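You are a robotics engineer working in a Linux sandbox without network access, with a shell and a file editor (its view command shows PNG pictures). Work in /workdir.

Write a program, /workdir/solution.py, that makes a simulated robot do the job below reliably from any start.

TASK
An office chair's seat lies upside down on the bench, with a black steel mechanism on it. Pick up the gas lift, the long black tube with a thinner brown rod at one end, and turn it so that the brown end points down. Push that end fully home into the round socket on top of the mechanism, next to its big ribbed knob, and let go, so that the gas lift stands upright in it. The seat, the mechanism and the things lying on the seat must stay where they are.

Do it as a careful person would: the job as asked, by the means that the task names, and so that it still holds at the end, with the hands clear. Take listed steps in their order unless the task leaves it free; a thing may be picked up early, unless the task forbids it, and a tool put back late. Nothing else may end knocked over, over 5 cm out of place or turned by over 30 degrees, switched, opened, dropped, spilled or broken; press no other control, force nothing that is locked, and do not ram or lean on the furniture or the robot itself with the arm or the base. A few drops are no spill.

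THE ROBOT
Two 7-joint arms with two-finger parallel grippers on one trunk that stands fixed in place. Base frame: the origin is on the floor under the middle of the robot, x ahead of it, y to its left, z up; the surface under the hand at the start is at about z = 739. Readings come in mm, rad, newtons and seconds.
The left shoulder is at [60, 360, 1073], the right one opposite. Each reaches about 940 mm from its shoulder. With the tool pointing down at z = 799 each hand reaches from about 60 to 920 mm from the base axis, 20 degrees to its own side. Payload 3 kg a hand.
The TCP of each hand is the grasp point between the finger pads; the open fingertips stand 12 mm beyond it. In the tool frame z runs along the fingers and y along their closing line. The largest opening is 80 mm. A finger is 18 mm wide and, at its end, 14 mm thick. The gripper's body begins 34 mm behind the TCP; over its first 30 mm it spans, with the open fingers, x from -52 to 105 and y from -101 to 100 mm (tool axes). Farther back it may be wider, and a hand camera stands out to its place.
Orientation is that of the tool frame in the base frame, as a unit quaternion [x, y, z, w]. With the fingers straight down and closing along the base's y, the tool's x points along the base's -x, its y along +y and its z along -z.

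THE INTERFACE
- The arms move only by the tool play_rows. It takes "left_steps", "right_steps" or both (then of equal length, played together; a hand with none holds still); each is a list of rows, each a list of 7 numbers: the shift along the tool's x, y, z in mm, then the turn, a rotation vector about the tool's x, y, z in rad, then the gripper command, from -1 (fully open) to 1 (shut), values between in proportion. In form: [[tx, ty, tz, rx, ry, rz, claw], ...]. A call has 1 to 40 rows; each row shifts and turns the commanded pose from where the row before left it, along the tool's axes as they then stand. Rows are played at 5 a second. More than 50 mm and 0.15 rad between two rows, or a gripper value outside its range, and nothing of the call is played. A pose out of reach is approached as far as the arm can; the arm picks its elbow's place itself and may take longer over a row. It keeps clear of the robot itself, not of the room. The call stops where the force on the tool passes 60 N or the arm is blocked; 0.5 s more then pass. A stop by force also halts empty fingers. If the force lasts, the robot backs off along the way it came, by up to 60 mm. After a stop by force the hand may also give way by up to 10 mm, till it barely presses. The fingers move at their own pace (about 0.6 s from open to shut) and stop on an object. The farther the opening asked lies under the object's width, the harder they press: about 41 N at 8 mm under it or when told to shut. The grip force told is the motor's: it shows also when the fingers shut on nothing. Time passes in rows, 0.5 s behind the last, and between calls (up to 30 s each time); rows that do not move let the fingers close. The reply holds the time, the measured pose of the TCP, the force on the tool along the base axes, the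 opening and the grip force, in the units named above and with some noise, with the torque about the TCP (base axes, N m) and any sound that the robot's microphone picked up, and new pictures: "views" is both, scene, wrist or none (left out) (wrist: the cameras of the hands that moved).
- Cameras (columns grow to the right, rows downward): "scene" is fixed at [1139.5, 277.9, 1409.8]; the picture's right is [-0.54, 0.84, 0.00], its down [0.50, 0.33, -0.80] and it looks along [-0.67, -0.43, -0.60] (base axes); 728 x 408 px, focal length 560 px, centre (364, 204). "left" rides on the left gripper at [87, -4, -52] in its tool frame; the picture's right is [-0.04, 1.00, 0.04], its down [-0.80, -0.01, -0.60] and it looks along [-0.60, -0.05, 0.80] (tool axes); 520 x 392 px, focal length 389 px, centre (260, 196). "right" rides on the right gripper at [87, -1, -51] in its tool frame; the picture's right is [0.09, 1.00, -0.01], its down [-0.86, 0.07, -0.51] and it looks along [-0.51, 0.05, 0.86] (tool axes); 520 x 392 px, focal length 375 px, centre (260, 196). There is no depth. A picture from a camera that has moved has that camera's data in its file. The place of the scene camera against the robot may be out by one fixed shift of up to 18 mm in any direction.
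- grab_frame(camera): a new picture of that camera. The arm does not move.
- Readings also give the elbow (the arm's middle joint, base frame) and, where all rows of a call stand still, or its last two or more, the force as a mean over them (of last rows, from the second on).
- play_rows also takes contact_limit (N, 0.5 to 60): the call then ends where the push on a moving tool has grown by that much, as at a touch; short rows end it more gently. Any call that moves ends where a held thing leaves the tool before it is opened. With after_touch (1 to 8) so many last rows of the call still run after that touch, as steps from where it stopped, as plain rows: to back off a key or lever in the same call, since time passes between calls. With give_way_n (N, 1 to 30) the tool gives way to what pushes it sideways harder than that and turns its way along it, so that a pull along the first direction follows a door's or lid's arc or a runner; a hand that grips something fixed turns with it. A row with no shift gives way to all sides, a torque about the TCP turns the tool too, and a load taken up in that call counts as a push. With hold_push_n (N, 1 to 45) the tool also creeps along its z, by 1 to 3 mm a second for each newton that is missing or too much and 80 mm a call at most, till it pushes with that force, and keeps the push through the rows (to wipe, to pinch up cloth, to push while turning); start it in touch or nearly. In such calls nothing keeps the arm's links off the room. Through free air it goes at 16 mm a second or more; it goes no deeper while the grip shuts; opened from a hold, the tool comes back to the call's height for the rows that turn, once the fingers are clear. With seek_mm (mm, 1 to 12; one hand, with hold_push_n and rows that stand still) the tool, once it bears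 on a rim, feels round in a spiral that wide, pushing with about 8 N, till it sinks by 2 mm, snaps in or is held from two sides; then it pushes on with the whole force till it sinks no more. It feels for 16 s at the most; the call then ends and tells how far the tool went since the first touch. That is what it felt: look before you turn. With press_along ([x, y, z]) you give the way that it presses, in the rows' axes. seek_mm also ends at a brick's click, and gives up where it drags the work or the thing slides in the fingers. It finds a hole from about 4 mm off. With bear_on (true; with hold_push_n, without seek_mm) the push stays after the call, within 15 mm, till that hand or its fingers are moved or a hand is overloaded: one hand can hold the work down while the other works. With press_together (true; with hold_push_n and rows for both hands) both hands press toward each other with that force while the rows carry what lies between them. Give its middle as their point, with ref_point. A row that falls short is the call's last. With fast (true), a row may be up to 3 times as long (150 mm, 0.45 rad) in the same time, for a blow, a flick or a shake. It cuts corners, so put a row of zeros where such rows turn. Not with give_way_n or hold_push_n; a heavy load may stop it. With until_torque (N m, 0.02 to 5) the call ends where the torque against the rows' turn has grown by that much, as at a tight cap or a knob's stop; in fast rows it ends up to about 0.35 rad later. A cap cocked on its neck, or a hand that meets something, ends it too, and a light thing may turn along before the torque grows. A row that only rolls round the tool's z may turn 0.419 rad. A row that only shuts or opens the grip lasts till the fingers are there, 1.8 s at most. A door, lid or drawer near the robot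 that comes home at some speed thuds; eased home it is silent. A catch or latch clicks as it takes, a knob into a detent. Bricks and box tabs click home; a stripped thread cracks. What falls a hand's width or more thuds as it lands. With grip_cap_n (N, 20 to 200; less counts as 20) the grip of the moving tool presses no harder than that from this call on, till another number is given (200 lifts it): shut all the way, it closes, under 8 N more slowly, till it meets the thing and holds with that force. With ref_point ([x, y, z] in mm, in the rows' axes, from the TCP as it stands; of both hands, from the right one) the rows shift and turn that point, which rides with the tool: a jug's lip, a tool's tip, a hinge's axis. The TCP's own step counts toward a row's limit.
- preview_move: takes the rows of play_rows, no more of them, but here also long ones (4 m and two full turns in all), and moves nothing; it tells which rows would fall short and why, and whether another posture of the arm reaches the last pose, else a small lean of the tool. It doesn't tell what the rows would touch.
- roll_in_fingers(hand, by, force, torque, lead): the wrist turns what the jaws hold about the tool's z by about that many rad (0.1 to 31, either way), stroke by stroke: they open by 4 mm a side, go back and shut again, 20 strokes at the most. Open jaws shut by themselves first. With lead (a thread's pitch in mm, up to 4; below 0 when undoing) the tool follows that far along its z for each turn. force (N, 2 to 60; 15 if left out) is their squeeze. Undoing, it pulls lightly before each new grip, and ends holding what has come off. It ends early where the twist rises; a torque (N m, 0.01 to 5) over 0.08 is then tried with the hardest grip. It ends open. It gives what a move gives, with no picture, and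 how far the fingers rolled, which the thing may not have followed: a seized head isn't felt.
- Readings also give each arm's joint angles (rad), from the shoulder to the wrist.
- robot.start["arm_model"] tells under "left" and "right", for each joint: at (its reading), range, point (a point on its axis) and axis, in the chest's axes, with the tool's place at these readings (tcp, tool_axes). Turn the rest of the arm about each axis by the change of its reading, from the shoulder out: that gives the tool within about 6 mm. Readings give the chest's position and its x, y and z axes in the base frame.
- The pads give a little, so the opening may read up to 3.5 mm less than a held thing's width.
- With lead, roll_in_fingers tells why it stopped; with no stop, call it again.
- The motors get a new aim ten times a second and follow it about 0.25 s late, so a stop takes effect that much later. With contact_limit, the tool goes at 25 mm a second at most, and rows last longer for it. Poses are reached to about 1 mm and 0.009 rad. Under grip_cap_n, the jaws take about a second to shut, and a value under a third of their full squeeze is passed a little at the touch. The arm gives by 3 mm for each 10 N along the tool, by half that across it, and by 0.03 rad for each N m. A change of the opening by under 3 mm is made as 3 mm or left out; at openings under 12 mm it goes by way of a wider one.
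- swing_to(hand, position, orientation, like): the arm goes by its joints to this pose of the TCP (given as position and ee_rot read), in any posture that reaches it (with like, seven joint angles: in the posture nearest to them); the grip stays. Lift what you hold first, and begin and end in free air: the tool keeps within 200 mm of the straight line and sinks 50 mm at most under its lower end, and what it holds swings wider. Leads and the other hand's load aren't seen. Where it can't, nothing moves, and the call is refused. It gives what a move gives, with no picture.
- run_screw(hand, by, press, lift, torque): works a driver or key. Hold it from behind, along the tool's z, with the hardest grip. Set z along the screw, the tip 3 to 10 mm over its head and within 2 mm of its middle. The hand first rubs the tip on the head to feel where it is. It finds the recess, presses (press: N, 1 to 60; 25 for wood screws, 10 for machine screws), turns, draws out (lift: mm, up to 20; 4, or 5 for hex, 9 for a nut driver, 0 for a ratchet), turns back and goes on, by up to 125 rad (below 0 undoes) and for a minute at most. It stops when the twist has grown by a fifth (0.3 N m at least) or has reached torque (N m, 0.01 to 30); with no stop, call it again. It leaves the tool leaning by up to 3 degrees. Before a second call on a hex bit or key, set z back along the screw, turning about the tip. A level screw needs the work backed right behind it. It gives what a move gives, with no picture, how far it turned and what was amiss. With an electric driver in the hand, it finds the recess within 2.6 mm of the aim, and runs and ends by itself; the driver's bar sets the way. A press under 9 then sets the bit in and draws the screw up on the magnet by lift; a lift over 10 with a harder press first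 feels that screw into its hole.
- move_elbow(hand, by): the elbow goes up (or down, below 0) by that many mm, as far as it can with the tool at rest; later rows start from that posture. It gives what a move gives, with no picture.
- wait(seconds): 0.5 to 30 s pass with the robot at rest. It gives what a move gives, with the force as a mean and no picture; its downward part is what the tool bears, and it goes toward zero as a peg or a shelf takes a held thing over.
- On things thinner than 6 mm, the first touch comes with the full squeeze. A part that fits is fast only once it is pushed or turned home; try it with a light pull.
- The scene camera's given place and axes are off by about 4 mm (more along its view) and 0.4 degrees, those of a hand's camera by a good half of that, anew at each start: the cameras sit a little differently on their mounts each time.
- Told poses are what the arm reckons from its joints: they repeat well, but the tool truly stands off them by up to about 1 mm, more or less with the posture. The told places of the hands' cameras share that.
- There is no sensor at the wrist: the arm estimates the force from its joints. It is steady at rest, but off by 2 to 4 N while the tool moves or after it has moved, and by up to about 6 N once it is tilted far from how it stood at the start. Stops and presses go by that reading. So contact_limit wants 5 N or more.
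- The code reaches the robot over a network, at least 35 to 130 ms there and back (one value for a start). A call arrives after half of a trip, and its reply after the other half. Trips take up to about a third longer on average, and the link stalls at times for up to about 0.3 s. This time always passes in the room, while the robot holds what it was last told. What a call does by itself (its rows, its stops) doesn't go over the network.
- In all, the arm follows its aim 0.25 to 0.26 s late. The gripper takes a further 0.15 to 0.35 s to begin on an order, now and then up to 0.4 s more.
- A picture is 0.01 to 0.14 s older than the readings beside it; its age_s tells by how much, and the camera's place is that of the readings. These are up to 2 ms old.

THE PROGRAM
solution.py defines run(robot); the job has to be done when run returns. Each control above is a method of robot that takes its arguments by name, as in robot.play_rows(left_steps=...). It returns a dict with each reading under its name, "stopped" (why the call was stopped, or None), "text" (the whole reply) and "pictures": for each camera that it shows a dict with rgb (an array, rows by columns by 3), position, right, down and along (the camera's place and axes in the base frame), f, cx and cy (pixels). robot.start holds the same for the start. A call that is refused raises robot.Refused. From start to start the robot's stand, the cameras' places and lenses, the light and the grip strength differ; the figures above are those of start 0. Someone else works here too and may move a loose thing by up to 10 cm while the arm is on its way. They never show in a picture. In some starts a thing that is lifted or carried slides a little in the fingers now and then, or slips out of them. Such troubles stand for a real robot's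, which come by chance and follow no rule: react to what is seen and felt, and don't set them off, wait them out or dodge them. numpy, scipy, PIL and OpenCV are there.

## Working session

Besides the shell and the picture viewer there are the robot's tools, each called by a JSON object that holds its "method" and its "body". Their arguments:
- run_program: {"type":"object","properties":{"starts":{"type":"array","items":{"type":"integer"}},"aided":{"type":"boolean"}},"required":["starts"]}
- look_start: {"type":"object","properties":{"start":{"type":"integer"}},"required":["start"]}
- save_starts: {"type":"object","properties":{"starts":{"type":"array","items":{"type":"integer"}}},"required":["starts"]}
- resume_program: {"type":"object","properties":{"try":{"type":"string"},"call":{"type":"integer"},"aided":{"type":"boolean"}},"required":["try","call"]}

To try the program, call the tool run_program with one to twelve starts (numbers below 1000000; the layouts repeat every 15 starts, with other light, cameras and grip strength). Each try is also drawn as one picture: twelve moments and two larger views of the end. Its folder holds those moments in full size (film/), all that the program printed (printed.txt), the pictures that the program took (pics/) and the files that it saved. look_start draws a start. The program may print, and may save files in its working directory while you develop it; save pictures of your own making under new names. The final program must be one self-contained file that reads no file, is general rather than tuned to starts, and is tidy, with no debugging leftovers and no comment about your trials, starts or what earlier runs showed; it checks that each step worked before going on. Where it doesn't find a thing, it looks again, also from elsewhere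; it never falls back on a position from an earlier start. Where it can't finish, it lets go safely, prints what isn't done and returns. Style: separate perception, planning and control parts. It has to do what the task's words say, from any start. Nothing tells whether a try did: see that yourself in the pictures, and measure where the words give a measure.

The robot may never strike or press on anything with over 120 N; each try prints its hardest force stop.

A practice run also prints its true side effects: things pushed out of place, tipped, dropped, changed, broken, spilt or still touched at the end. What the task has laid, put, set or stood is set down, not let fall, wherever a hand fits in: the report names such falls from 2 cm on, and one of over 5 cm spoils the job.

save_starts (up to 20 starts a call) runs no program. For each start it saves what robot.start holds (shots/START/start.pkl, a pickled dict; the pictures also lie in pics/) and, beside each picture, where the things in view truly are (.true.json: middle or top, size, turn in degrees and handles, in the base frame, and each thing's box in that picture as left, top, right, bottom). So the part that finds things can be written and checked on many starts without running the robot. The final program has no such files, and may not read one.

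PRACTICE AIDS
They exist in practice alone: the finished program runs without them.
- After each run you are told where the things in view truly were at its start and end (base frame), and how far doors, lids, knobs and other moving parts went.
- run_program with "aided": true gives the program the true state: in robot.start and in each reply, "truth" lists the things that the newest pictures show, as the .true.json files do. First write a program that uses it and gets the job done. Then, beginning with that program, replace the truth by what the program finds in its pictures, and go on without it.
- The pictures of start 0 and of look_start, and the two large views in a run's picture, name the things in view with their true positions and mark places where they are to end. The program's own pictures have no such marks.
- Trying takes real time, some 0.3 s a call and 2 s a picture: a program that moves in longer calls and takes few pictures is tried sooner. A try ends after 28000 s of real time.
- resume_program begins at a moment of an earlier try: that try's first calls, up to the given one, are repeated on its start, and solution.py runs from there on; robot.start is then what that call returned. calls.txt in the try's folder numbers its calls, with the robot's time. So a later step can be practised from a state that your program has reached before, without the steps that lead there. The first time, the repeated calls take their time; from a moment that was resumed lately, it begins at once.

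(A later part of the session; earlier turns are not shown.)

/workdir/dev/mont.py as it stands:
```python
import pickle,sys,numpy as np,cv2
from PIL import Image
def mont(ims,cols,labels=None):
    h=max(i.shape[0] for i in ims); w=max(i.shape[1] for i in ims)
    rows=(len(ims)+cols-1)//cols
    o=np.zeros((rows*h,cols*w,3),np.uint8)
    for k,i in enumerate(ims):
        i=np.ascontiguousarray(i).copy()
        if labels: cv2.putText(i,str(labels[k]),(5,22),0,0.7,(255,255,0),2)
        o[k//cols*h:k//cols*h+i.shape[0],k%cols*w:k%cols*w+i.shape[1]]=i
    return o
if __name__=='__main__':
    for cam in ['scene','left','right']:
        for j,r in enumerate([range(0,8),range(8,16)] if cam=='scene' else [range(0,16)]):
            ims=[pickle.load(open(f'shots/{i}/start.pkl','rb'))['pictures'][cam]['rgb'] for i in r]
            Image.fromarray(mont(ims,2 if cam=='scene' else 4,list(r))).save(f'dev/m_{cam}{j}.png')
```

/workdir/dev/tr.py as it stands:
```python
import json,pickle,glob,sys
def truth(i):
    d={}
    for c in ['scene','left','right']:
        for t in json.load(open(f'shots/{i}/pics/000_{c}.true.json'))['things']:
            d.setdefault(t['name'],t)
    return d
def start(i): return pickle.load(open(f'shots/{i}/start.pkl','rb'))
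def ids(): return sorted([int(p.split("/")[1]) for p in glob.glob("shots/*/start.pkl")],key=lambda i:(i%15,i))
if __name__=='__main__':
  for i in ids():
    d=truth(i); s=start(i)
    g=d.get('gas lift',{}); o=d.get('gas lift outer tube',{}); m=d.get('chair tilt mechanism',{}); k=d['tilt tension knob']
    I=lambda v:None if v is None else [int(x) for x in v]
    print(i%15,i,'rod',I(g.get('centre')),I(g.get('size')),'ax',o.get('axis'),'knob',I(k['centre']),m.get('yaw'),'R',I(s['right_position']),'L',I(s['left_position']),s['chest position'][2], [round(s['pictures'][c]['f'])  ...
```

View /workdir/dev/o.png

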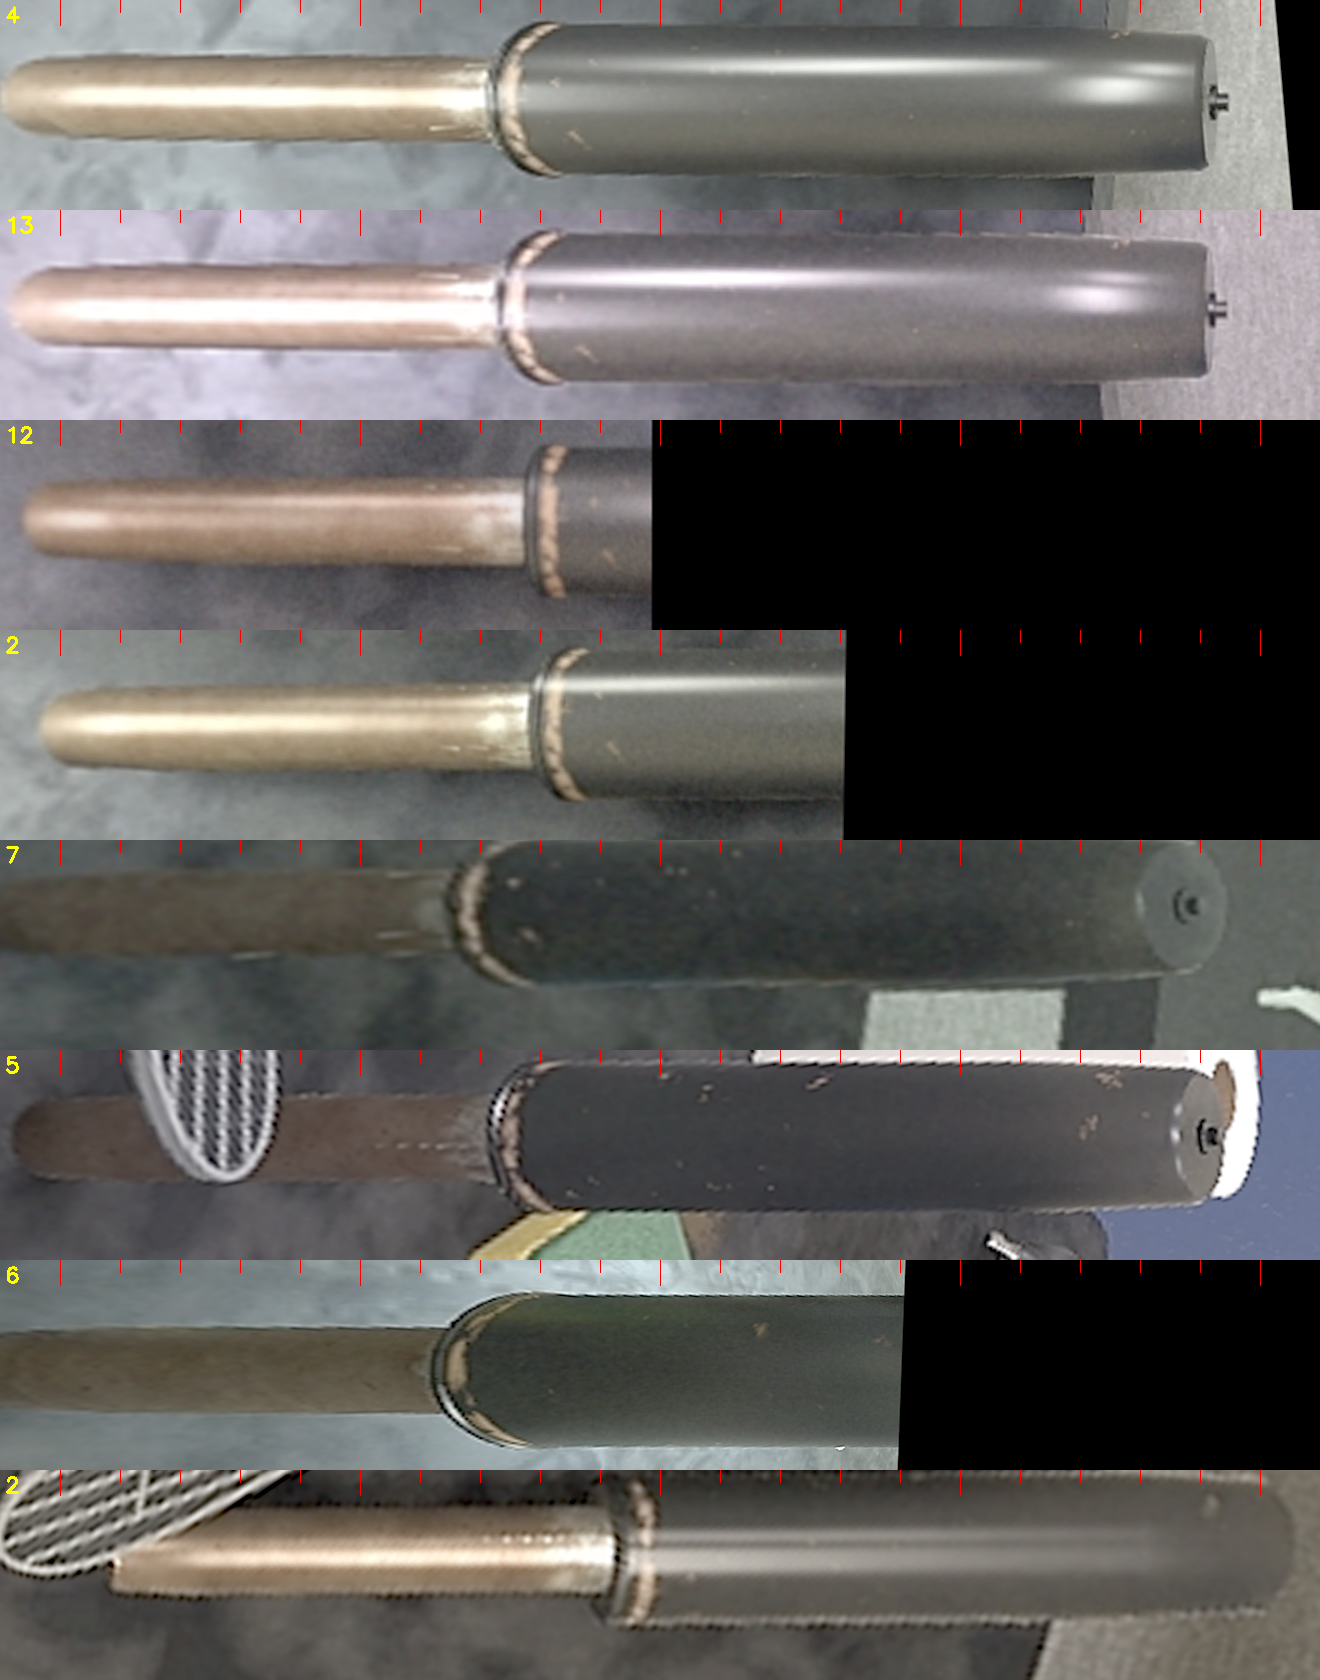

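```bash
cd /workdir; cat > dev/base.py <<'E'
import numpy as np, cv2, pickle
from scipy.spatial.transform import Rotation as Rot
UP=np.array([0,0,1.])
def unit(v):
    v=np.asarray(v,float); return v/np.linalg.norm(v)
def frame(z,x):
    z=unit(z); x=np.asarray(x,float); x=unit(x-z*(x@z)); return np.column_stack([x,np.cross(z,x),z])
def rv(v): return cv2.Rodrigues(np.asarray(v,float))[0]
def lg(R): return Rot.from_matrix(R).as_rotvec()
class Kin:
    def __init__(s,start,side):
        m=start['arm_model'][side]; C=np.array(start['chest axes']).T; c=np.array(start['chest position'])
        s.q0=np.array(m['at']); s.lo,s.hi=np.array(m['range']).T
        s.pt=np.array(m['point'])@C.T+c; s.ax=np.array([unit(a) for a in m['axis']])@C.T
        s.tcp=C@np.array(m['tcp'])+c; s.R0=C@np.array(m['tool_axes']).T
    def fk(s,q):
        R=np.eye(3); t=np.zeros(3); P=np.empty((7,3)); A=np.empty((7,3))
        for i in range(7):
            P[i]=R@s.pt[i]+t; A[i]=R@s.ax[i]
            R=R@rv(s.ax[i]*(q[i]-s.q0[i])); t=P[i]-R@s.pt[i]
        return R@s.tcp+t,R@s.R0,P,A
    def ik(s,p,R,q,it=60,center=0.1):
        q=np.array(q,float); mid=(s.lo+s.hi)/2; half=(s.hi-s.lo)/2
        for k in range(it):
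            p0,R0,P,A=s.fk(q)
            e=np.r_[(p-p0)/300,lg(R@R0.T)]
            J=np.vstack([np.cross(A,p0-P).T/300,A.T])
            Ji=J.T@np.linalg.inv(J@J.T+1e-3*np.eye(6))
            d=Ji@e
            if k<it-8: d+= (np.eye(7)-Ji@J)@(-center*((q-mid)/half)**5)
            d*=min(1,0.4/max(np.abs(d).max(),1e-9))
            q=np.clip(q+d,s.lo,s.hi)
        p0,R0,P,A=s.fk(q)
        return q,np.linalg.norm(p-p0)+300*np.linalg.norm(lg(R@R0.T))
    def margin(s,q): return np.minimum(q-s.lo,s.hi-q)
class Arm:
    def __init__(s,robot,side,st):
        s.r=robot; s.side=side; s.st=st; s.claw=-1.
        s.kin=Kin(robot.start,side) if 'arm_model' in robot.start else None
        pic=robot.start['pictures'].get(side) or robot.grab_frame(camera=side)['pictures'][side]
        p,R=s.pose()
        s.cam_t=R.T@(pic['position']-p); s.cam_R=R.T@np.column_stack([pic['right'],pic['down'],pic['along']])
    def get(s,k): return np.array(s.st[s.side+'_'+k])
    def pose(s): return s.get('position'),Rot.from_quat(s.get('ee_rot')).as_matrix()
    def rows(s,way,step=40,turn=0.12):
        p,R=s.pose(); rows=[]
        for p1,R1 in way:
            w=lg(R.T@R1); n=int(max(1,np.ceil(max(np.linalg.norm(p1-p)/step,np.linalg.norm(w)/turn))))
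            d=(p1-p)/n
            for i in range(n):
                rows.append([*map(float,R.T@d),*map(float,w/n),s.claw]); R=R@rv(w/n)
            p=np.array(p1,float)
        return rows
    def note(s,r,tag=''):
        s.st.update({k:v for k,v in r.items() if k!='pictures'})
        print(tag,s.side,'t',r.get('t'),'p',s.get('position'),'F',s.get('ft_force'),'T',s.get('wrist_torque'),'w',s.get('grip_width'),s.get('finger_force'),'q',s.get('joint angles'),'stop',r['stopped'])
        return r
    def play(s,rows,tag='',**k):
        for i in range(0,len(rows),40):
            r=s.note(s.r.play_rows(**{s.side+'_steps':rows[i:i+40]},**k),tag)
            if r['stopped']: break
        return r
    def go(s,*way,step=40,turn=0.12,**k): return s.play(s.rows(way,step,turn),**k)
    def grip(s,c,n=3,**k):
        s.claw=c; return s.play([[0,0,0,0,0,0,c]]*n,**k)
    def look(s): return s.r.grab_frame(camera=s.side)['pictures'][s.side]
    def view_pose(s,eye,at,down):
        z=unit(np.asarray(at)-eye); y=np.asarray(down,float); y=unit(y-z*(y@z)); Rc=np.column_stack([np.cross(y,z),y,z])
        R=Rot.from_matrix(Rc@s.cam_R.T).as_matrix(); return np.asarray(eye)-R@s.cam_t,R
E
cat > dev/reach.py <<'E'
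import sys; sys.path.insert(0,'dev')
from tr import *; from base import *
np.set_printoptions(precision=2,suppress=True,linewidth=200)
s0=start(0); K={h:Kin(s0,h) for h in('left','right')}
for i in (3,11,4):
    s=start(i)
    for h in K:
        p,R,P,A=K[h].fk(np.array(s[h+'_joint angles'])); print(p-s[h+'_position'],lg(R.T@Rot.from_quat(s[h+'_ee_rot']).as_matrix()),P[3]-s[h+'_elbow'])
rng=np.random.default_rng(0)
def sols(h,p,R,n=14):
    out=[]
    for k in range(n):
        q0=K[h].q0+rng.normal(size=7)*[.4,.4,.6,.4,1.5,1,1.5]
        q,e=K[h].ik(np.array(p,float),R,np.clip(q0,K[h].lo,K[h].hi))
        if e<1: out.append((K[h].margin(q)[[0,1,2,4,5,6]].min(),q))
    out.sort(key=lambda x:-x[0]); return out
for name,p,h,azs in [('stand0',[777,-290,1030],'right',[-30,0,30,60,90]),('sock0',[775,67,1190],'right',[0,30,60,90]),('sock11',[712,257,1190],'right',[20,40,60,80]),('sock4L',[850,193,1000],'left',[-60,-30,0]),('ho',[600,-50,1100],'right',[60,90]),('hoL',[600,-50,1100],'left',[-60,-90])]:
    for az in azs:
        for up in (1,-1):
            a=np.radians(az); o=sols(h,p,frame([np.cos(a),np.sin(a),0],UP*up))
            print(name,az,'camup' if up>0 else 'camdn',len(o),*[(round(m,2),q,K[h].fk(q)[2][3].round()) for m,q in o[:1]])
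E
python3 dev/reach.py
```

```text
[ 0.18  0.56 -0.2 ] [-0.  0.  0.] [ 0.2  -0.18 -0.27]
[0.16 0.18 1.24] [ 0.  0. -0.] [-0.57  0.41  0.49]
[ 0.37 -0.12 -0.01] [-0. -0.  0.] [ 0.22 -0.34 -0.14]
[-0.23 -0.09 -0.57] [-0.  0. -0.] [ 0.14  0.25 -0.34]
[-0.03  0.4   0.05] [ 0. -0. -0.] [-0.17 -0.34 -0.06]
[0.11 0.81 0.28] [-0.  0.  0.] [-0.06 -0.05  0.23]
stand0 -30 camup 6 (np.float64(0.62), array([ 0.11,  0.43,  0.15,  1.96, -2.24,  1.1 , -0.61]), array([ 264., -324., 1326.]))
stand0 -30 camdn 11 (np.float64(0.21), array([-1.94, -1.48,  1.92,  1.67,  1.75, -0.37, -0.22]), array([ 245.,  -91., 1075.]))
stand0 0 camup 0
stand0 0 camdn 0
stand0 30 camup 11 (np.float64(0.54), array([-0.96,  0.76,  1.1 ,  1.92,  2.32,  0.57,  0.  ]), array([ 261., -517., 1277.]))
stand0 30 camdn 8 (np.float64(0.44), array([-0.39,  0.43,  0.42,  1.98,  2.42,  0.85, -2.81]), array([ 258., -404., 1329.]))
stand0 60 camup 10 (np.float64(1.09), array([-0.32,  0.55,  0.22,  1.8 ,  1.77,  1.22,  0.75]), array([ 288., -418., 1300.]))
stand0 60 camdn 6 (np.float64(1.12), array([-0.39,  0.56,  0.29,  1.79,  1.74,  1.19, -2.4 ]), array([ 287., -426., 1299.]))
stand0 90 camup 11 (np.float64(0.88), array([-0.21,  0.85, -0.01,  1.3 ,  1.46,  1.75,  0.98]), array([ 345., -420., 1220.]))
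stand0 90 camdn 5 (np.float64(0.88), array([-0.24,  0.85,  0.05,  1.3 ,  1.42,  1.73, -2.16]), array([ 344., -426., 1220.]))
sock0 0 camup 6 (np.float64(0.79), array([ 0.55,  0.53,  0.08,  1.41, -2.08,  0.72, -0.98]), array([ 254., -233., 1303.]))
sock0 0 camdn 7 (np.float64(0.3), array([-1.7 , -1.42,  1.61,  1.46,  0.78, -0.03,  0.64]), array([ 182.,  -60., 1116.]))
sock0 30 camup 5 (np.float64(0.01), array([-1.73, -1.02,  1.85,  1.36,  2.85,  0.38,  1.24]), array([ 184.,  -95., 1219.]))
sock0 30 camdn 3 (np.float64(0.03), array([-0.39,  1.31,  1.56,  1.42, -2.83,  0.51,  1.52]), array([ 374., -400., 1154.]))
sock0 60 camup 9 (np.float64(1.01), array([-0.01,  0.64,  0.71,  1.38,  1.85,  0.44,  0.82]), array([ 300., -310., 1289.]))
sock0 60 camdn 7 (np.float64(0.99), array([-0.06,  0.66,  0.77,  1.37,  1.82,  0.41, -2.33]), array([ 304., -316., 1286.]))
sock0 90 camup 10 (np.float64(0.81), array([0.23, 0.76, 0.18, 1.1 , 1.56, 1.19, 1.26]), array([ 326., -282., 1246.]))
sock0 90 camdn 6 (np.float64(0.97), array([ 0.44,  0.76, -0.17,  1.11,  1.77,  1.31, -1.87]), array([ 317., -256., 1246.]))
sock11 20 camup 7 (np.float64(0.87), array([ 1.04,  0.86, -0.52,  0.96, -1.72,  0.31, -1.  ]), array([ 241., -134., 1225.]))
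sock11 20 camdn 10 (np.float64(0.39), array([-1.76, -1.34,  1.73,  1.12,  0.29, -0.07,  1.  ]), array([ 197.,  -70., 1134.]))
sock11 40 camup 14 (np.float64(0.42), array([ 0.96,  1.17, -0.36,  0.36,  2.31, -0.15,  1.16]), array([ 268., -113., 1124.]))
sock11 40 camdn 14 (np.float64(0.41), array([ 0.94,  1.18, -0.25,  0.33,  2.17, -0.17, -1.94]), array([ 267., -112., 1118.]))
sock11 60 camup 11 (np.float64(0.81), array([0.64, 0.83, 0.25, 0.92, 2.05, 0.26, 0.89]), array([ 278., -171., 1227.]))
sock11 60 camdn 8 (np.float64(0.75), array([ 0.52,  0.88,  0.52,  0.89,  1.92,  0.18, -2.32]), array([ 291., -181., 1220.]))
sock11 80 camup 10 (np.float64(0.85), array([0.52, 0.87, 0.32, 0.94, 1.6 , 0.65, 1.23]), array([ 301., -193., 1218.]))
sock11 80 camdn 4 (np.float64(0.87), array([ 0.55,  0.86,  0.24,  0.94,  1.65,  0.67, -1.91]), array([ 298., -190., 1219.]))
sock4L -60 camup 8 (np.float64(0.93), array([-0.11,  0.8 ,  0.2 ,  1.46,  1.84,  1.07,  0.78]), array([ 342.,  376., 1237.]))
sock4L -60 camdn 6 (np.float64(0.89), array([ 0.07,  0.78, -0.06,  1.47,  1.97,  1.17, -2.32]), array([ 341.,  344., 1239.]))
sock4L -30 camup 6 (np.float64(0.36), array([-0.32,  0.76,  0.59,  1.59,  2.5 ,  0.63,  0.12]), array([ 329.,  401., 1254.]))
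sock4L -30 camdn 7 (np.float64(0.32), array([-0.16,  0.7 ,  0.38,  1.61,  2.54,  0.7 , -2.92]), array([ 324.,  372., 1265.]))
sock4L 0 camup 5 (np.float64(0.2), array([ 1.02,  1.  , -1.  ,  1.56, -2.67,  0.5 ,  0.39]), array([ 271.,  149., 1207.]))
sock4L 0 camdn 1 (np.float64(0.16), array([ 0.73,  0.76, -0.59,  1.6 , -2.7 ,  0.63, -3.1 ]), array([ 289.,  216., 1256.]))
ho 60 camup 14 (np.float64(0.64), array([-1.03,  0.93,  1.62,  2.18,  2.22,  0.32, -0.08]), array([ 261., -533., 1264.]))
ho 60 camdn 8 (np.float64(0.57), array([ 0.05,  0.04,  0.32,  2.31,  2.29,  0.98, -2.59]), array([ 149., -329., 1386.]))
ho 90 camup 8 (np.float64(1.28), array([-0.76,  0.43,  1.08,  2.1 ,  1.49,  1.11,  0.8 ]), array([ 231., -422., 1345.]))
ho 90 camdn 5 (np.float64(1.21), array([-0.2 ,  0.25,  0.44,  2.1 ,  1.66,  1.33, -2.34]), array([ 213., -355., 1361.]))
hoL -60 camup 6 (np.float64(0.41), array([-0.05,  0.2 ,  0.63,  2.13,  2.45,  0.79,  0.4 ]), array([ 190.,  317., 1370.]))
hoL -60 camdn 4 (np.float64(0.43), array([-0.37,  0.28,  0.98,  2.11,  2.43,  0.72, -2.83]), array([ 209.,  344., 1364.]))
hoL -90 camup 11 (np.float64(1.19), array([-0.29,  0.41,  0.78,  1.97,  1.67,  1.05,  0.78]), array([ 249.,  355., 1339.]))
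hoL -90 camdn 5 (np.float64(1.04), array([ 0.29,  0.31,  0.13,  1.98,  1.82,  1.24, -2.33]), array([ 223.,  301., 1350.]))
```

```bash
cd /workdir; cat > dev/e1.py <<'E'
np.set_printoptions(precision=2,suppress=True,linewidth=250)
def run(robot):
    st={k:v for k,v in robot.start.items() if k!='pictures'}
    tr=robot.start['truth']; print(type(tr),str(tr)[:300])
    T={t['name']:t for t in (tr['things'] if isinstance(tr,dict) else tr)}
    L=Arm(robot,'left',st); R=Arm(robot,'right',st)
    g=np.array(T['gas lift']['centre']); o=np.array(T['gas lift outer tube']['centre']); k=T['gas lift']['size'][2]/180
    a=unit(o-g); tip=g-a*90*k
    knob=np.array(T['tilt tension knob']['centre']); sock=knob+[80*k,0,0]
    for off in ([-130,40,300],[-20,0,230],[-120,60,170],[-20,150,170]):
        L.go(L.view_pose(sock+off,sock,[1,0,0])); L.look()
    # low side views
    for az,el in ((-60,25),(-110,25)):
        d=np.array([np.cos(np.radians(az))*np.cos(np.radians(el)),np.sin(np.radians(az))*np.cos(np.radians(el)),-np.sin(np.radians(el))])
        for dn in (1,-1):
            P=L.view_pose(sock-260*d,sock,UP*dn)
            print(az,dn,P[0],P[1][:,2],robot.preview_move(left_steps=L.rows([P],100,0.3))['text'])
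    L.go((np.array([500,400,1200.]),frame(-UP,[-1,0,0])))
    if a[2]>0.5:
        c=tip+a*270*k
        R.go((np.array([500,c[1]-50,1250.]),frame(-UP,[-1,0,0]))); R.look()
        R.go((np.array([500,c[1]-200,1250.]),frame(-UP,[-1,-.5,0]))); R.look()
        z=np.array([.5,.866,0]); G=frame(z,UP)
        R.go((c-z*220+UP*100,G)); R.look()
        R.go((c-z*130,G)); R.look()
        R.go((c-z*60,G)); R.look()
        R.go((c,G),step=10); R.look()
        print(robot.wait(seconds=0.5)['text'])
        R.grip(1.)
        R.go((c+UP*30,G),step=10); R.note(robot.wait(seconds=1))
        R.go((c+UP*220,G),step=20); R.note(robot.wait(seconds=1)); R.look()
    else:
        c=tip+a*215*k
        G=frame(-UP,a)
        R.go((c+UP*300+[-50,-100,0],G)); R.look()
        R.go((c+UP*300+[-50,60,0],G)); R.look()
        G=rv(-a*0.17)@G; z=G[:,2]; print(z)
        R.claw=-0.7
        R.go((c-z*150,G)); R.look()
        R.go((c-z*70,G)); R.look()
        R.go((c,G),step=10,contact_limit=8); R.look(); robot.grab_frame(camera='scene')
        print(robot.wait(seconds=0.5)['text'])
        R.grip(1.)
        R.go((c+UP*30,G),step=10); R.note(robot.wait(seconds=1)); R.look()
        R.go((c+UP*220,G),step=20); R.note(robot.wait(seconds=1)); R.look()
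        G2=frame([.34,.94,0],UP)
        R.go((c+UP*400+[60,0,0],G2),step=20,turn=0.1); R.note(robot.wait(seconds=1)); R.look()
    robot.grab_frame(camera='scene')
E
cat dev/base.py dev/e1.py > solution.py
```

```text
(no output)
```

{"method": "run_program", "body": {"starts": [0,1], "aided": true}}

```text
start 0: the program ran to its end; ended at 33 s after 33 calls; force stops 0; side effects: gas tube is still touched; picture: runs/005_start0/film.png
truly, at the start (base frame, mm): tilt housing middle [739.0, 71.0, 852.0], turned to -0.0 degrees (shut 0.0, open 10.0); gas lift outer tube middle [777.0, -290.0, 1028.0], slid to -0.0 (shut 0.0, open 106.0); tilt tension knob middle [693.0, 76.0, 908.0], turned to 0.0 degrees (shut 0.0, open 720.0); seat height lever middle [755.0, -154.0, 867.0], turned to -0.0 degrees (shut 0.0, open 9.0); gas lift middle [777.0, -290.0, 835.0], turned -98.0 degrees; machine screw middle [634.0, 29.0, 830.0], turned -97.0 degrees; long cross-head screwdriver middle [616.0, -30.0, 832.0], turned -21.0 degrees; machine screw middle [744.0, 160.0, 824.0], turned 73.0 degrees; oil can middle [551.0, -596.0, 838.0], turned 106.0 degrees; chair tilt mechanism middle [760.0, 68.0, 840.0], turned -97.0 degrees; chair seat middle [754.0, 68.0, 785.0], turned -97.0 degrees; sponge middle [730.0, -544.0, 757.0]
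truly, at the end (base frame, mm): tilt housing middle [739.0, 71.0, 852.0], turned to -0.0 degrees (shut 0.0, open 10.0); gas lift outer tube middle [777.0, -290.0, 1246.0], slid to -0.0 (shut 0.0, open 106.0); gas lift middle [778.0, -291.0, 1053.0], turned -98.0 degrees; seat height lever middle [755.0, -154.0, 867.0], turned to -0.0 degrees (shut 0.0, open 9.0)
truly, parts that move: tilt housing turns from 0 (shut) to 10 (open) degrees: -0 at the start, -0 to -0 on the way, -0 at the end; gas lift outer tube slides from 0 (shut) to 106 (open) mm: -0 at the start, -0 to -0 on the way, -0 at the end; tilt tension knob turns from 0 (shut) to 720 (open) degrees: 0 at the start, 0 to 0 on the way, 0 at the end; seat height lever turns from 0 (shut) to 9 (open) degrees: -0 at the start, -0 to -0 on the way, -0 at the end
12  0.06  0.08] w 80.0 0.1 q [-0.17 -0.38  0.07  2.14  0.03  1.38 -0.11] stop None
 right t 11.9 p [ 498.8 -340.4 1250. ] F [-1.1  0.3 -0.4] T [ 0.01 -0.02 -0.08] w 80.0 0.0 q [ 0.04 -0.37  0.01  2.    0.    1.51  0.04] stop None
 right t 13.4 p [ 500.1 -490.1 1250.5] F [-0.7  2.4 -0.5] T [-0.23  0.01 -0.03] w 80.0 0.0 q [ 0.   -0.32 -0.24  1.94 -0.07  1.51 -0.69] stop None
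 right t 18.7 p [ 667.2 -481.8 1125.8] F [-2.  -1.   2.2] T [ 0.    0.52 -0.3 ] w 80.0 0.1 q [-0.21  0.29 -0.36  1.97  1.63  1.65  0.9 ] stop None
 right t 20.2 p [ 711.8 -403.2 1026.1] F [-3.  -0.2  1.2] T [ 0.1   0.54 -0.58] w 80.0 0.1 q [-0.14  0.47 -0.26  1.94  1.76  1.55  0.74] stop None
 right t 21.2 p [ 747.4 -341.9 1026.2] F [-2.8 -2.3  1. ] T [ 0.1   0.47 -0.29] w 80.0 0.0 q [-0.04  0.51 -0.23  1.88  1.84  1.46  0.76] stop None
 right t 23.1 p [ 777.  -289.9 1026.4] F [-2.6 -0.5  1. ] T [ 0.13  0.34 -0.32] w 80.0 0.0 q [ 0.01  0.55 -0.18  1.8   1.9   1.37  0.78] stop None
t: 24.2
left_position: [499.7, 398.1, 1200.0]
left_ee_rot: [-0.001, 1.0, 0.0, 0.001]
left_ft_force: [-0.2, 0.4, 0.5]
left_mean force: [-0.13, 0.42, 0.51]
left_wrist_torque: [0.05, -0.08, -0.01]
left_grip_width: 80.0
left_finger_force: 0.0
left_joint angles: [-0.171, -0.379, 0.072, 2.135, 0.026, 1.382, -0.108]
left_elbow: [20.9, 347.0, 1397.0]
right_position: [776.9, -290.0, 1026.6]
right_ee_rot: [0.612, 0.354, 0.612, -0.354]
right_ft_force: [-2.5, -0.4, 1.1]
right_mean force: [-2.55, -0.33, 1.04]
right_wrist_torque: [0.13, 0.35, -0.33]
right_grip_width: 80.0
right_finger_force: 0.1
right_joint angles: [0.01, 0.553, -0.18, 1.803, 1.904, 1.368, 0.778]
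right_elbow: [295.0, -372.0, 1299.0]
chest position: [-0.0, 0.0, 1073.2]
chest axes: [[1.0, 0.0, 0.0], [0.0, 1.0, 0.0], [0.0, 0.0, 1.0]]
 right t 26.0 p [ 777.  -289.3 1026.1] F [-2.6 -0.4  1. ] T [ 0.    0.29 -0.59] w 52.7 41.1 q [ 0.01  0.55 -0.18  1.81  1.91  1.36  0.78] stop None
 right t 27.1 p [ 776.9 -291.  1055.9] F [-0.9 -0.6 -9.8] T [-0.01  0.34 -0.37] w 52.7 41.3 q [ 0.01  0.5  -0.18  1.81  1.89  1.34  0.82] stop None
 right t 28.7 p [ 777.  -291.  1056.1] F [-1.  -0.4 -9.8] T [-0.02  0.36 -0.37] w 52.7 41.1 q [ 0.01  0.5  -0.18  1.81  1.89  1.35  0.82] stop None
 right t 31.3 p [ 777.1 -289.  1245.5] F [-2.4 -1.6 -9.7] T [ 0.25  0.42 -0.59] w 52.7 40.7 q [ 0.03  0.27 -0.17  1.71  1.77  1.24  1.14] stop None
 right t 32.9 p [ 776.9 -289.  1245.6] F [-2.  -1.1 -9.3] T [ 0.15  0.52 -0.54] w 52.7 40.3 q [ 0.03  0.27 -0.17  1.71  1.77  1.24  1.14] stop None

start 1: the program ran to its end; ended at 38 s after 36 calls; force stops 0; side effects: gas tube is still touched; picture: runs/005_start1/film.png
truly, at the start (base frame, mm): tilt housing middle [742.0, 202.0, 778.0], turned to -0.0 degrees (shut 0.0, open 10.0); tilt tension knob middle [700.0, 202.0, 830.0], turned to 0.0 degrees (shut 0.0, open 720.0); machine screw middle [736.0, 283.0, 753.0], turned 80.0 degrees; machine screw middle [652.0, 152.0, 759.0], turned -90.0 degrees; chair tilt mechanism middle [761.0, 202.0, 768.0], turned -90.0 degrees; long cross-head screwdriver middle [642.0, 97.0, 761.0], turned -14.0 degrees; chair seat middle [756.0, 202.0, 718.0], turned -90.0 degrees; gas lift outer tube middle [553.0, -125.0, 700.0], slid to -0.0 (shut 0.0, open 97.0); seat height lever middle [782.0, 1.0, 793.0], turned to -0.0 degrees (shut 0.0, open 9.0); gas lift middle [727.0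, -108.0, 700.0], turned -84.0 degrees
truly, at the end (base frame, mm): tilt housing middle [742.0, 202.0, 778.0], turned to -0.0 degrees (shut 0.0, open 10.0); gas lift outer tube middle [665.0, -122.0, 1153.0], slid to -0.0 (shut 0.0, open 97.0); gas lift middle [667.0, -120.0, 977.0], turned 170.0 degrees; seat height lever middle [782.0, 1.0, 793.0], turned to -0.0 degrees (shut 0.0, open 9.0); long cross-head screwdriver middle [642.0, 97.0, 761.0], turned -14.0 degrees; tilt tension knob middle [700.0, 202.0, 830.0], turned to 0.0 degrees (shut 0.0, open 720.0); machine screw middle [652.0, 152.0, 759.0], turned -90.0 degrees
truly, parts that move: tilt housing turns from 0 (shut) to 10 (open) degrees: -0 at the start, -0 to -0 on the way, -0 at the end; tilt tension knob turns from 0 (shut) to 720 (open) degrees: 0 at the start, 0 to 0 on the way, 0 at the end; gas lift outer tube slides from 0 (shut) to 97 (open) mm: -0 at the start, -0 to -0 on the way, -0 at the end; seat height lever turns from 0 (shut) to 9 (open) degrees: -0 at the start, -0 to -0 on the way, -0 at the end
 12.6 p [ 556.8 -220.4 1000.3] F [-0.6  0.   0.9] T [0.   0.03 0.01] w 80.2 0.2 q [ 0.28 -0.01 -0.01  2.27  0.    0.88  0.18] stop None
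 right t 14.3 p [555.9 -59.4 999.6] F [-1.  -1.3  0.1] T [0.14 0.04 0.11] w 80.2 0.1 q [ 0.42  0.17  0.13  2.04 -0.03  0.93  0.47] stop None
[-0.02  0.17 -0.99]
 right t 16.2 p [ 610.4 -144.7  847.2] F [ 0.  -1.5  0.9] T [0.15 0.13 0.2 ] w 68.0 0.1 q [0.21 0.45 0.14 2.1  0.2  0.55 0.07] stop None
 right t 17.3 p [ 607.9 -131.2  769.9] F [-0.3 -0.5  1.3] T [-0.03  0.    0.19] w 68.0 0.1 q [0.23 0.64 0.14 2.05 0.2  0.42 0.06] stop None
 right t 20.9 p [ 605.9 -120.2  698.7] F [-1.4 -2.   1.2] T [ 0.37 -0.01  0.23] w 68.0 0.0 q [0.26 0.82 0.14 1.96 0.2  0.33 0.08] stop None
t: 22.2
left_position: [500.7, 398.7, 1200.9]
left_ee_rot: [0.0, 1.0, 0.0, -0.002]
left_ft_force: [-0.9, 1.2, 0.1]
left_mean force: [-0.89, 1.19, 0.06]
left_wrist_torque: [0.04, 0.08, -0.1]
left_grip_width: 80.2
left_finger_force: 0.0
left_joint angles: [-0.239, -0.372, 0.127, 2.122, 0.045, 1.395, -0.129]
left_elbow: [25.1, 340.9, 1396.9]
right_position: [605.9, -120.3, 699.0]
right_ee_rot: [-0.045, 0.995, 0.083, -0.006]
right_ft_force: [-1.4, -1.9, 1.1]
right_mean force: [-1.36, -2.04, 1.16]
right_wrist_torque: [0.36, -0.02, 0.23]
right_grip_width: 68.0
right_finger_force: 0.0
right_joint angles: [0.262, 0.817, 0.136, 1.963, 0.197, 0.333, 0.077]
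right_elbow: [334.1, -275.0, 1229.8]
chest position: [0.0, 0.1, 1072.9]
chest axes: [[1.0, 0.0, 0.0], [0.0, 1.0, 0.0], [0.0, 0.0, 1.0]]
 right t 23.9 p [ 605.8 -120.2  699. ] F [-1.5 -3.   4.2] T [0.37 0.37 0.27] w 47.5 35.8 q [0.26 0.82 0.14 1.96 0.2  0.33 0.08] stop None
 right t 25.3 p [ 606.5 -119.6  729.8] F [ -0.2  -1.  -10. ] T [0.18 0.4  0.05] w 47.5 35.6 q [0.27 0.74 0.13 2.   0.19 0.38 0.09] stop None
 right t 26.9 p [ 606.6 -119.6  729.7] F [-0.1 -0.9 -9.6] T [0.17 0.41 0.05] w 47.5 36.4 q [0.27 0.74 0.13 2.   0.19 0.38 0.09] stop None
 right t 29.6 p [ 605.5 -120.8  920.2] F [-0.2 -1.7 -9.6] T [ 0.15  0.28 -0.01] w 47.5 35.9 q [0.25 0.32 0.14 2.08 0.19 0.7  0.14] stop None
 right t 31.2 p [ 605.7 -120.7  920.4] F [-0.6 -1.  -8.7] T [ 0.07  0.22 -0.01] w 47.5 36.2 q [0.25 0.32 0.14 2.08 0.19 0.7  0.14] stop None
 right t 36.5 p [ 666.6 -120.  1099.9] F [  1.5   0.7 -12.5] T [0.66 0.29 0.04] w 47.5 35.8 q [-0.14  0.22  0.29  2.11  1.89  1.17  0.73] stop None
 right t 38.1 p [ 666.5 -120.1 1099.7] F [  0.7   0.4 -11.2] T [0.5  0.3  0.01] w 47.5 36.5 q [-0.14  0.22  0.29  2.11  1.89  1.18  0.74] stop None
```

```bash
cd /workdir; ls runs/005_start0 runs/005_start0/pics; head -30 runs/005_start0/printed.txt; cat runs/005_start0/calls.txt | head -20; cat > dev/show.py <<'E'
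import sys,glob; sys.path.insert(0,'dev')
from mont import *
fs=[f for a in sys.argv[2:] for f in sorted(glob.glob(a))]
Image.fromarray(mont([np.array(Image.open(f).convert('RGB')) for f in fs],int(sys.argv[1]),[f.split('/')[1].split('start')[-1]+':'+f.split('/')[-1][:-4] for f in fs])).save('dev/o.png')
E
python3 dev/show.py 4 'runs/005_start0/pics/*left.png' 'runs/005_start0/pics/*right.png'; cp dev/o.png dev/o1.png;  python3 dev/show.py 4 'runs/005_start1/pics/*left.png' 'runs/005_start1/pics/*right.png'
```

```text
runs/005_start0:
calls.txt
film
film.png
pics
printed.txt
solution.py

runs/005_start0/pics:
000_left.json
000_left.png
000_right.json
000_right.png
000_scene.json
000_scene.png
002_left.json
002_left.png
004_left.json
004_left.png
007_left.json
007_left.png
009_left.json
009_left.png
017_right.json
017_right.png
019_right.json
019_right.png
022_right.json
022_right.png
024_right.json
024_right.png
026_right.json
026_right.png
028_right.json
028_right.png
037_right.json
037_right.png
038_scene.json
038_scene.png
<class 'list'> [{'name': 'tilt housing', 'centre': [739.0, 71.0, 852.0], 'moves': 'turns', 'axis': [0.12, 0.99, 0.0], 'pivot': [783.0, 66.0, 847.0], 'now': -0.0, 'shut_open': [0.0, 10.0]}, {'name': 'gas lift outer tube', 'centre': [777.0, -290.0, 1028.0], 'moves': 'slides', 'axis': [0.0, 0.0, -1.0], 'now': -0.0, '
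 left t 2.1 p [ 720.   114.7 1137. ] F [-1.2  1.5  0.9] T [-0.25 -0.08  0.12] w 80.0 0.1 q [0.25 0.78 0.12 0.72 0.09 1.84 0.37] stop None
 left t 3.1 p [ 724.1  114.3 1132.4] F [-1.   1.3 -0.1] T [-0.25 -0.15 -0.03] w 80.0 0.1 q [0.26 0.9  0.13 0.5  0.07 1.94 0.39] stop None
 left t 5.4 p [ 741.   124.5 1022.5] F [0.2 1.9 1.8] T [-0.12  0.1   0.06] w 80.0 0.0 q [0.13 0.58 0.18 1.41 0.23 1.15 0.21] stop None
 left t 6.8 p [ 775.2  151.8 1013.6] F [-1.3  2.5  1.5] T [-0.31 -0.12  0.3 ] w 80.0 0.1 q [0.04 1.07 0.26 0.59 0.32 1.74 0.12] stop None
-60 1 [ 717.68  197.17 1013.27] [ 0.27 -0.39 -0.88] every row is in reach
-60 -1 [686.86 216.79 943.78] [ 0.46 -0.87  0.2 ] every row is in reach
-110 1 [ 832.01  200.   1013.27] [-0.13 -0.46 -0.88] left hand would fall short: row 2, 3, 4, 5, 6, 7 (row 2: the arm is stretched; short by 12.0 mm and 0.279 rad; no clear posture reaches the last pose from here; it does with the tool turned by [0.262, -0.419, 0.175] rad about the base axes)
-110 -1 [827.22 236.23 943.78] [-0.37 -0.91  0.2 ] left hand would fall short: row 1, 2, 3, 4, 5, 6 (row 1: the arm is stretched; short by 19.0 mm and 0.262 rad; no clear posture reaches the last pose from here)
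 left t 10.3 p [ 499.8  399.1 1199.4] F [0.  1.6 0.7] T [-0.12  0.06  0.08] w 80.0 0.1 q [-0.17 -0.38  0.07  2.14  0.03  1.38 -0.11] stop None
 right t 11.9 p [ 498.8 -340.4 1250. ] F [-1.1  0.3 -0.4] T [ 0.01 -0.02 -0.08] w 80.0 0.0 q [ 0.04 -0.37  0.01  2.    0.    1.51  0.04] stop None
 right t 13.4 p [ 500.1 -490.1 1250.5] F [-0.7  2.4 -0.5] T [-0.23  0.01 -0.03] w 80.0 0.0 q [ 0.   -0.32 -0.24  1.94 -0.07  1.51 -0.69] stop None
 right t 18.7 p [ 667.2 -481.8 1125.8] F [-2.  -1.   2.2] T [ 0.    0.52 -0.3 ] w 80.0 0.1 q [-0.21  0.29 -0.36  1.97  1.63  1.65  0.9 ] stop None
 right t 20.2 p [ 711.8 -403.2 1026.1] F [-3.  -0.2  1.2] T [ 0.1   0.54 -0.58] w 80.0 0.1 q [-0.14  0.47 -0.26  1.94  1.76  1.55  0.74] stop None
 right t 21.2 p [ 747.4 -341.9 1026.2] F [-2.8 -2.3  1. ] T [ 0.1   0.47 -0.29] w 80.0 0.0 q [-0.04  0.51 -0.23  1.88  1.84  1.46  0.76] stop None
 right t 23.1 p [ 777.  -289.9 1026.4] F [-2.6 -0.5  1. ] T [ 0.13  0.34 -0.32] w 80.0 0.0 q [ 0.01  0.55 -0.18  1.8   1.9   1.37  0.78] stop None
t: 24.2
left_position: [499.7, 398.1, 1200.0]
left_ee_rot: [-0.001, 1.0, 0.0, 0.001]
left_ft_force: [-0.2, 0.4, 0.5]
left_mean force: [-0.13, 0.42, 0.51]
left_wrist_torque: [0.05, -0.08, -0.01]
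left_grip_width: 80.0
left_finger_force: 0.0
left_joint angles: [-0.171, -0.379, 0.072, 2.135, 0.026, 1.382, -0.108]
left_elbow: [20.9, 347.0, 1397.0]
right_position: [776.9, -290.0, 1026.6]
right_ee_rot: [0.612, 0.354, 0.612, -0.354]
right_ft_force: [-2.5, -0.4, 1.1]
right_mean force: [-2.55, -0.33, 1.04]
1 2.1 s play_rows
2 2.2 s grab_frame
3 3.1 s play_rows
4 3.2 s grab_frame
5 5.4 s play_rows
6 5.5 s grab_frame
7 6.8 s play_rows
8 6.9 s grab_frame
9 7.0 s preview_move
10 7.1 s preview_move
11 7.1 s preview_move
12 7.2 s preview_move
13 10.3 s play_rows
14 11.9 s play_rows
15 12.1 s grab_frame
16 13.4 s play_rows
17 13.5 s grab_frame
18 18.7 s play_rows
19 18.8 s grab_frame
20 20.2 s play_rows
```

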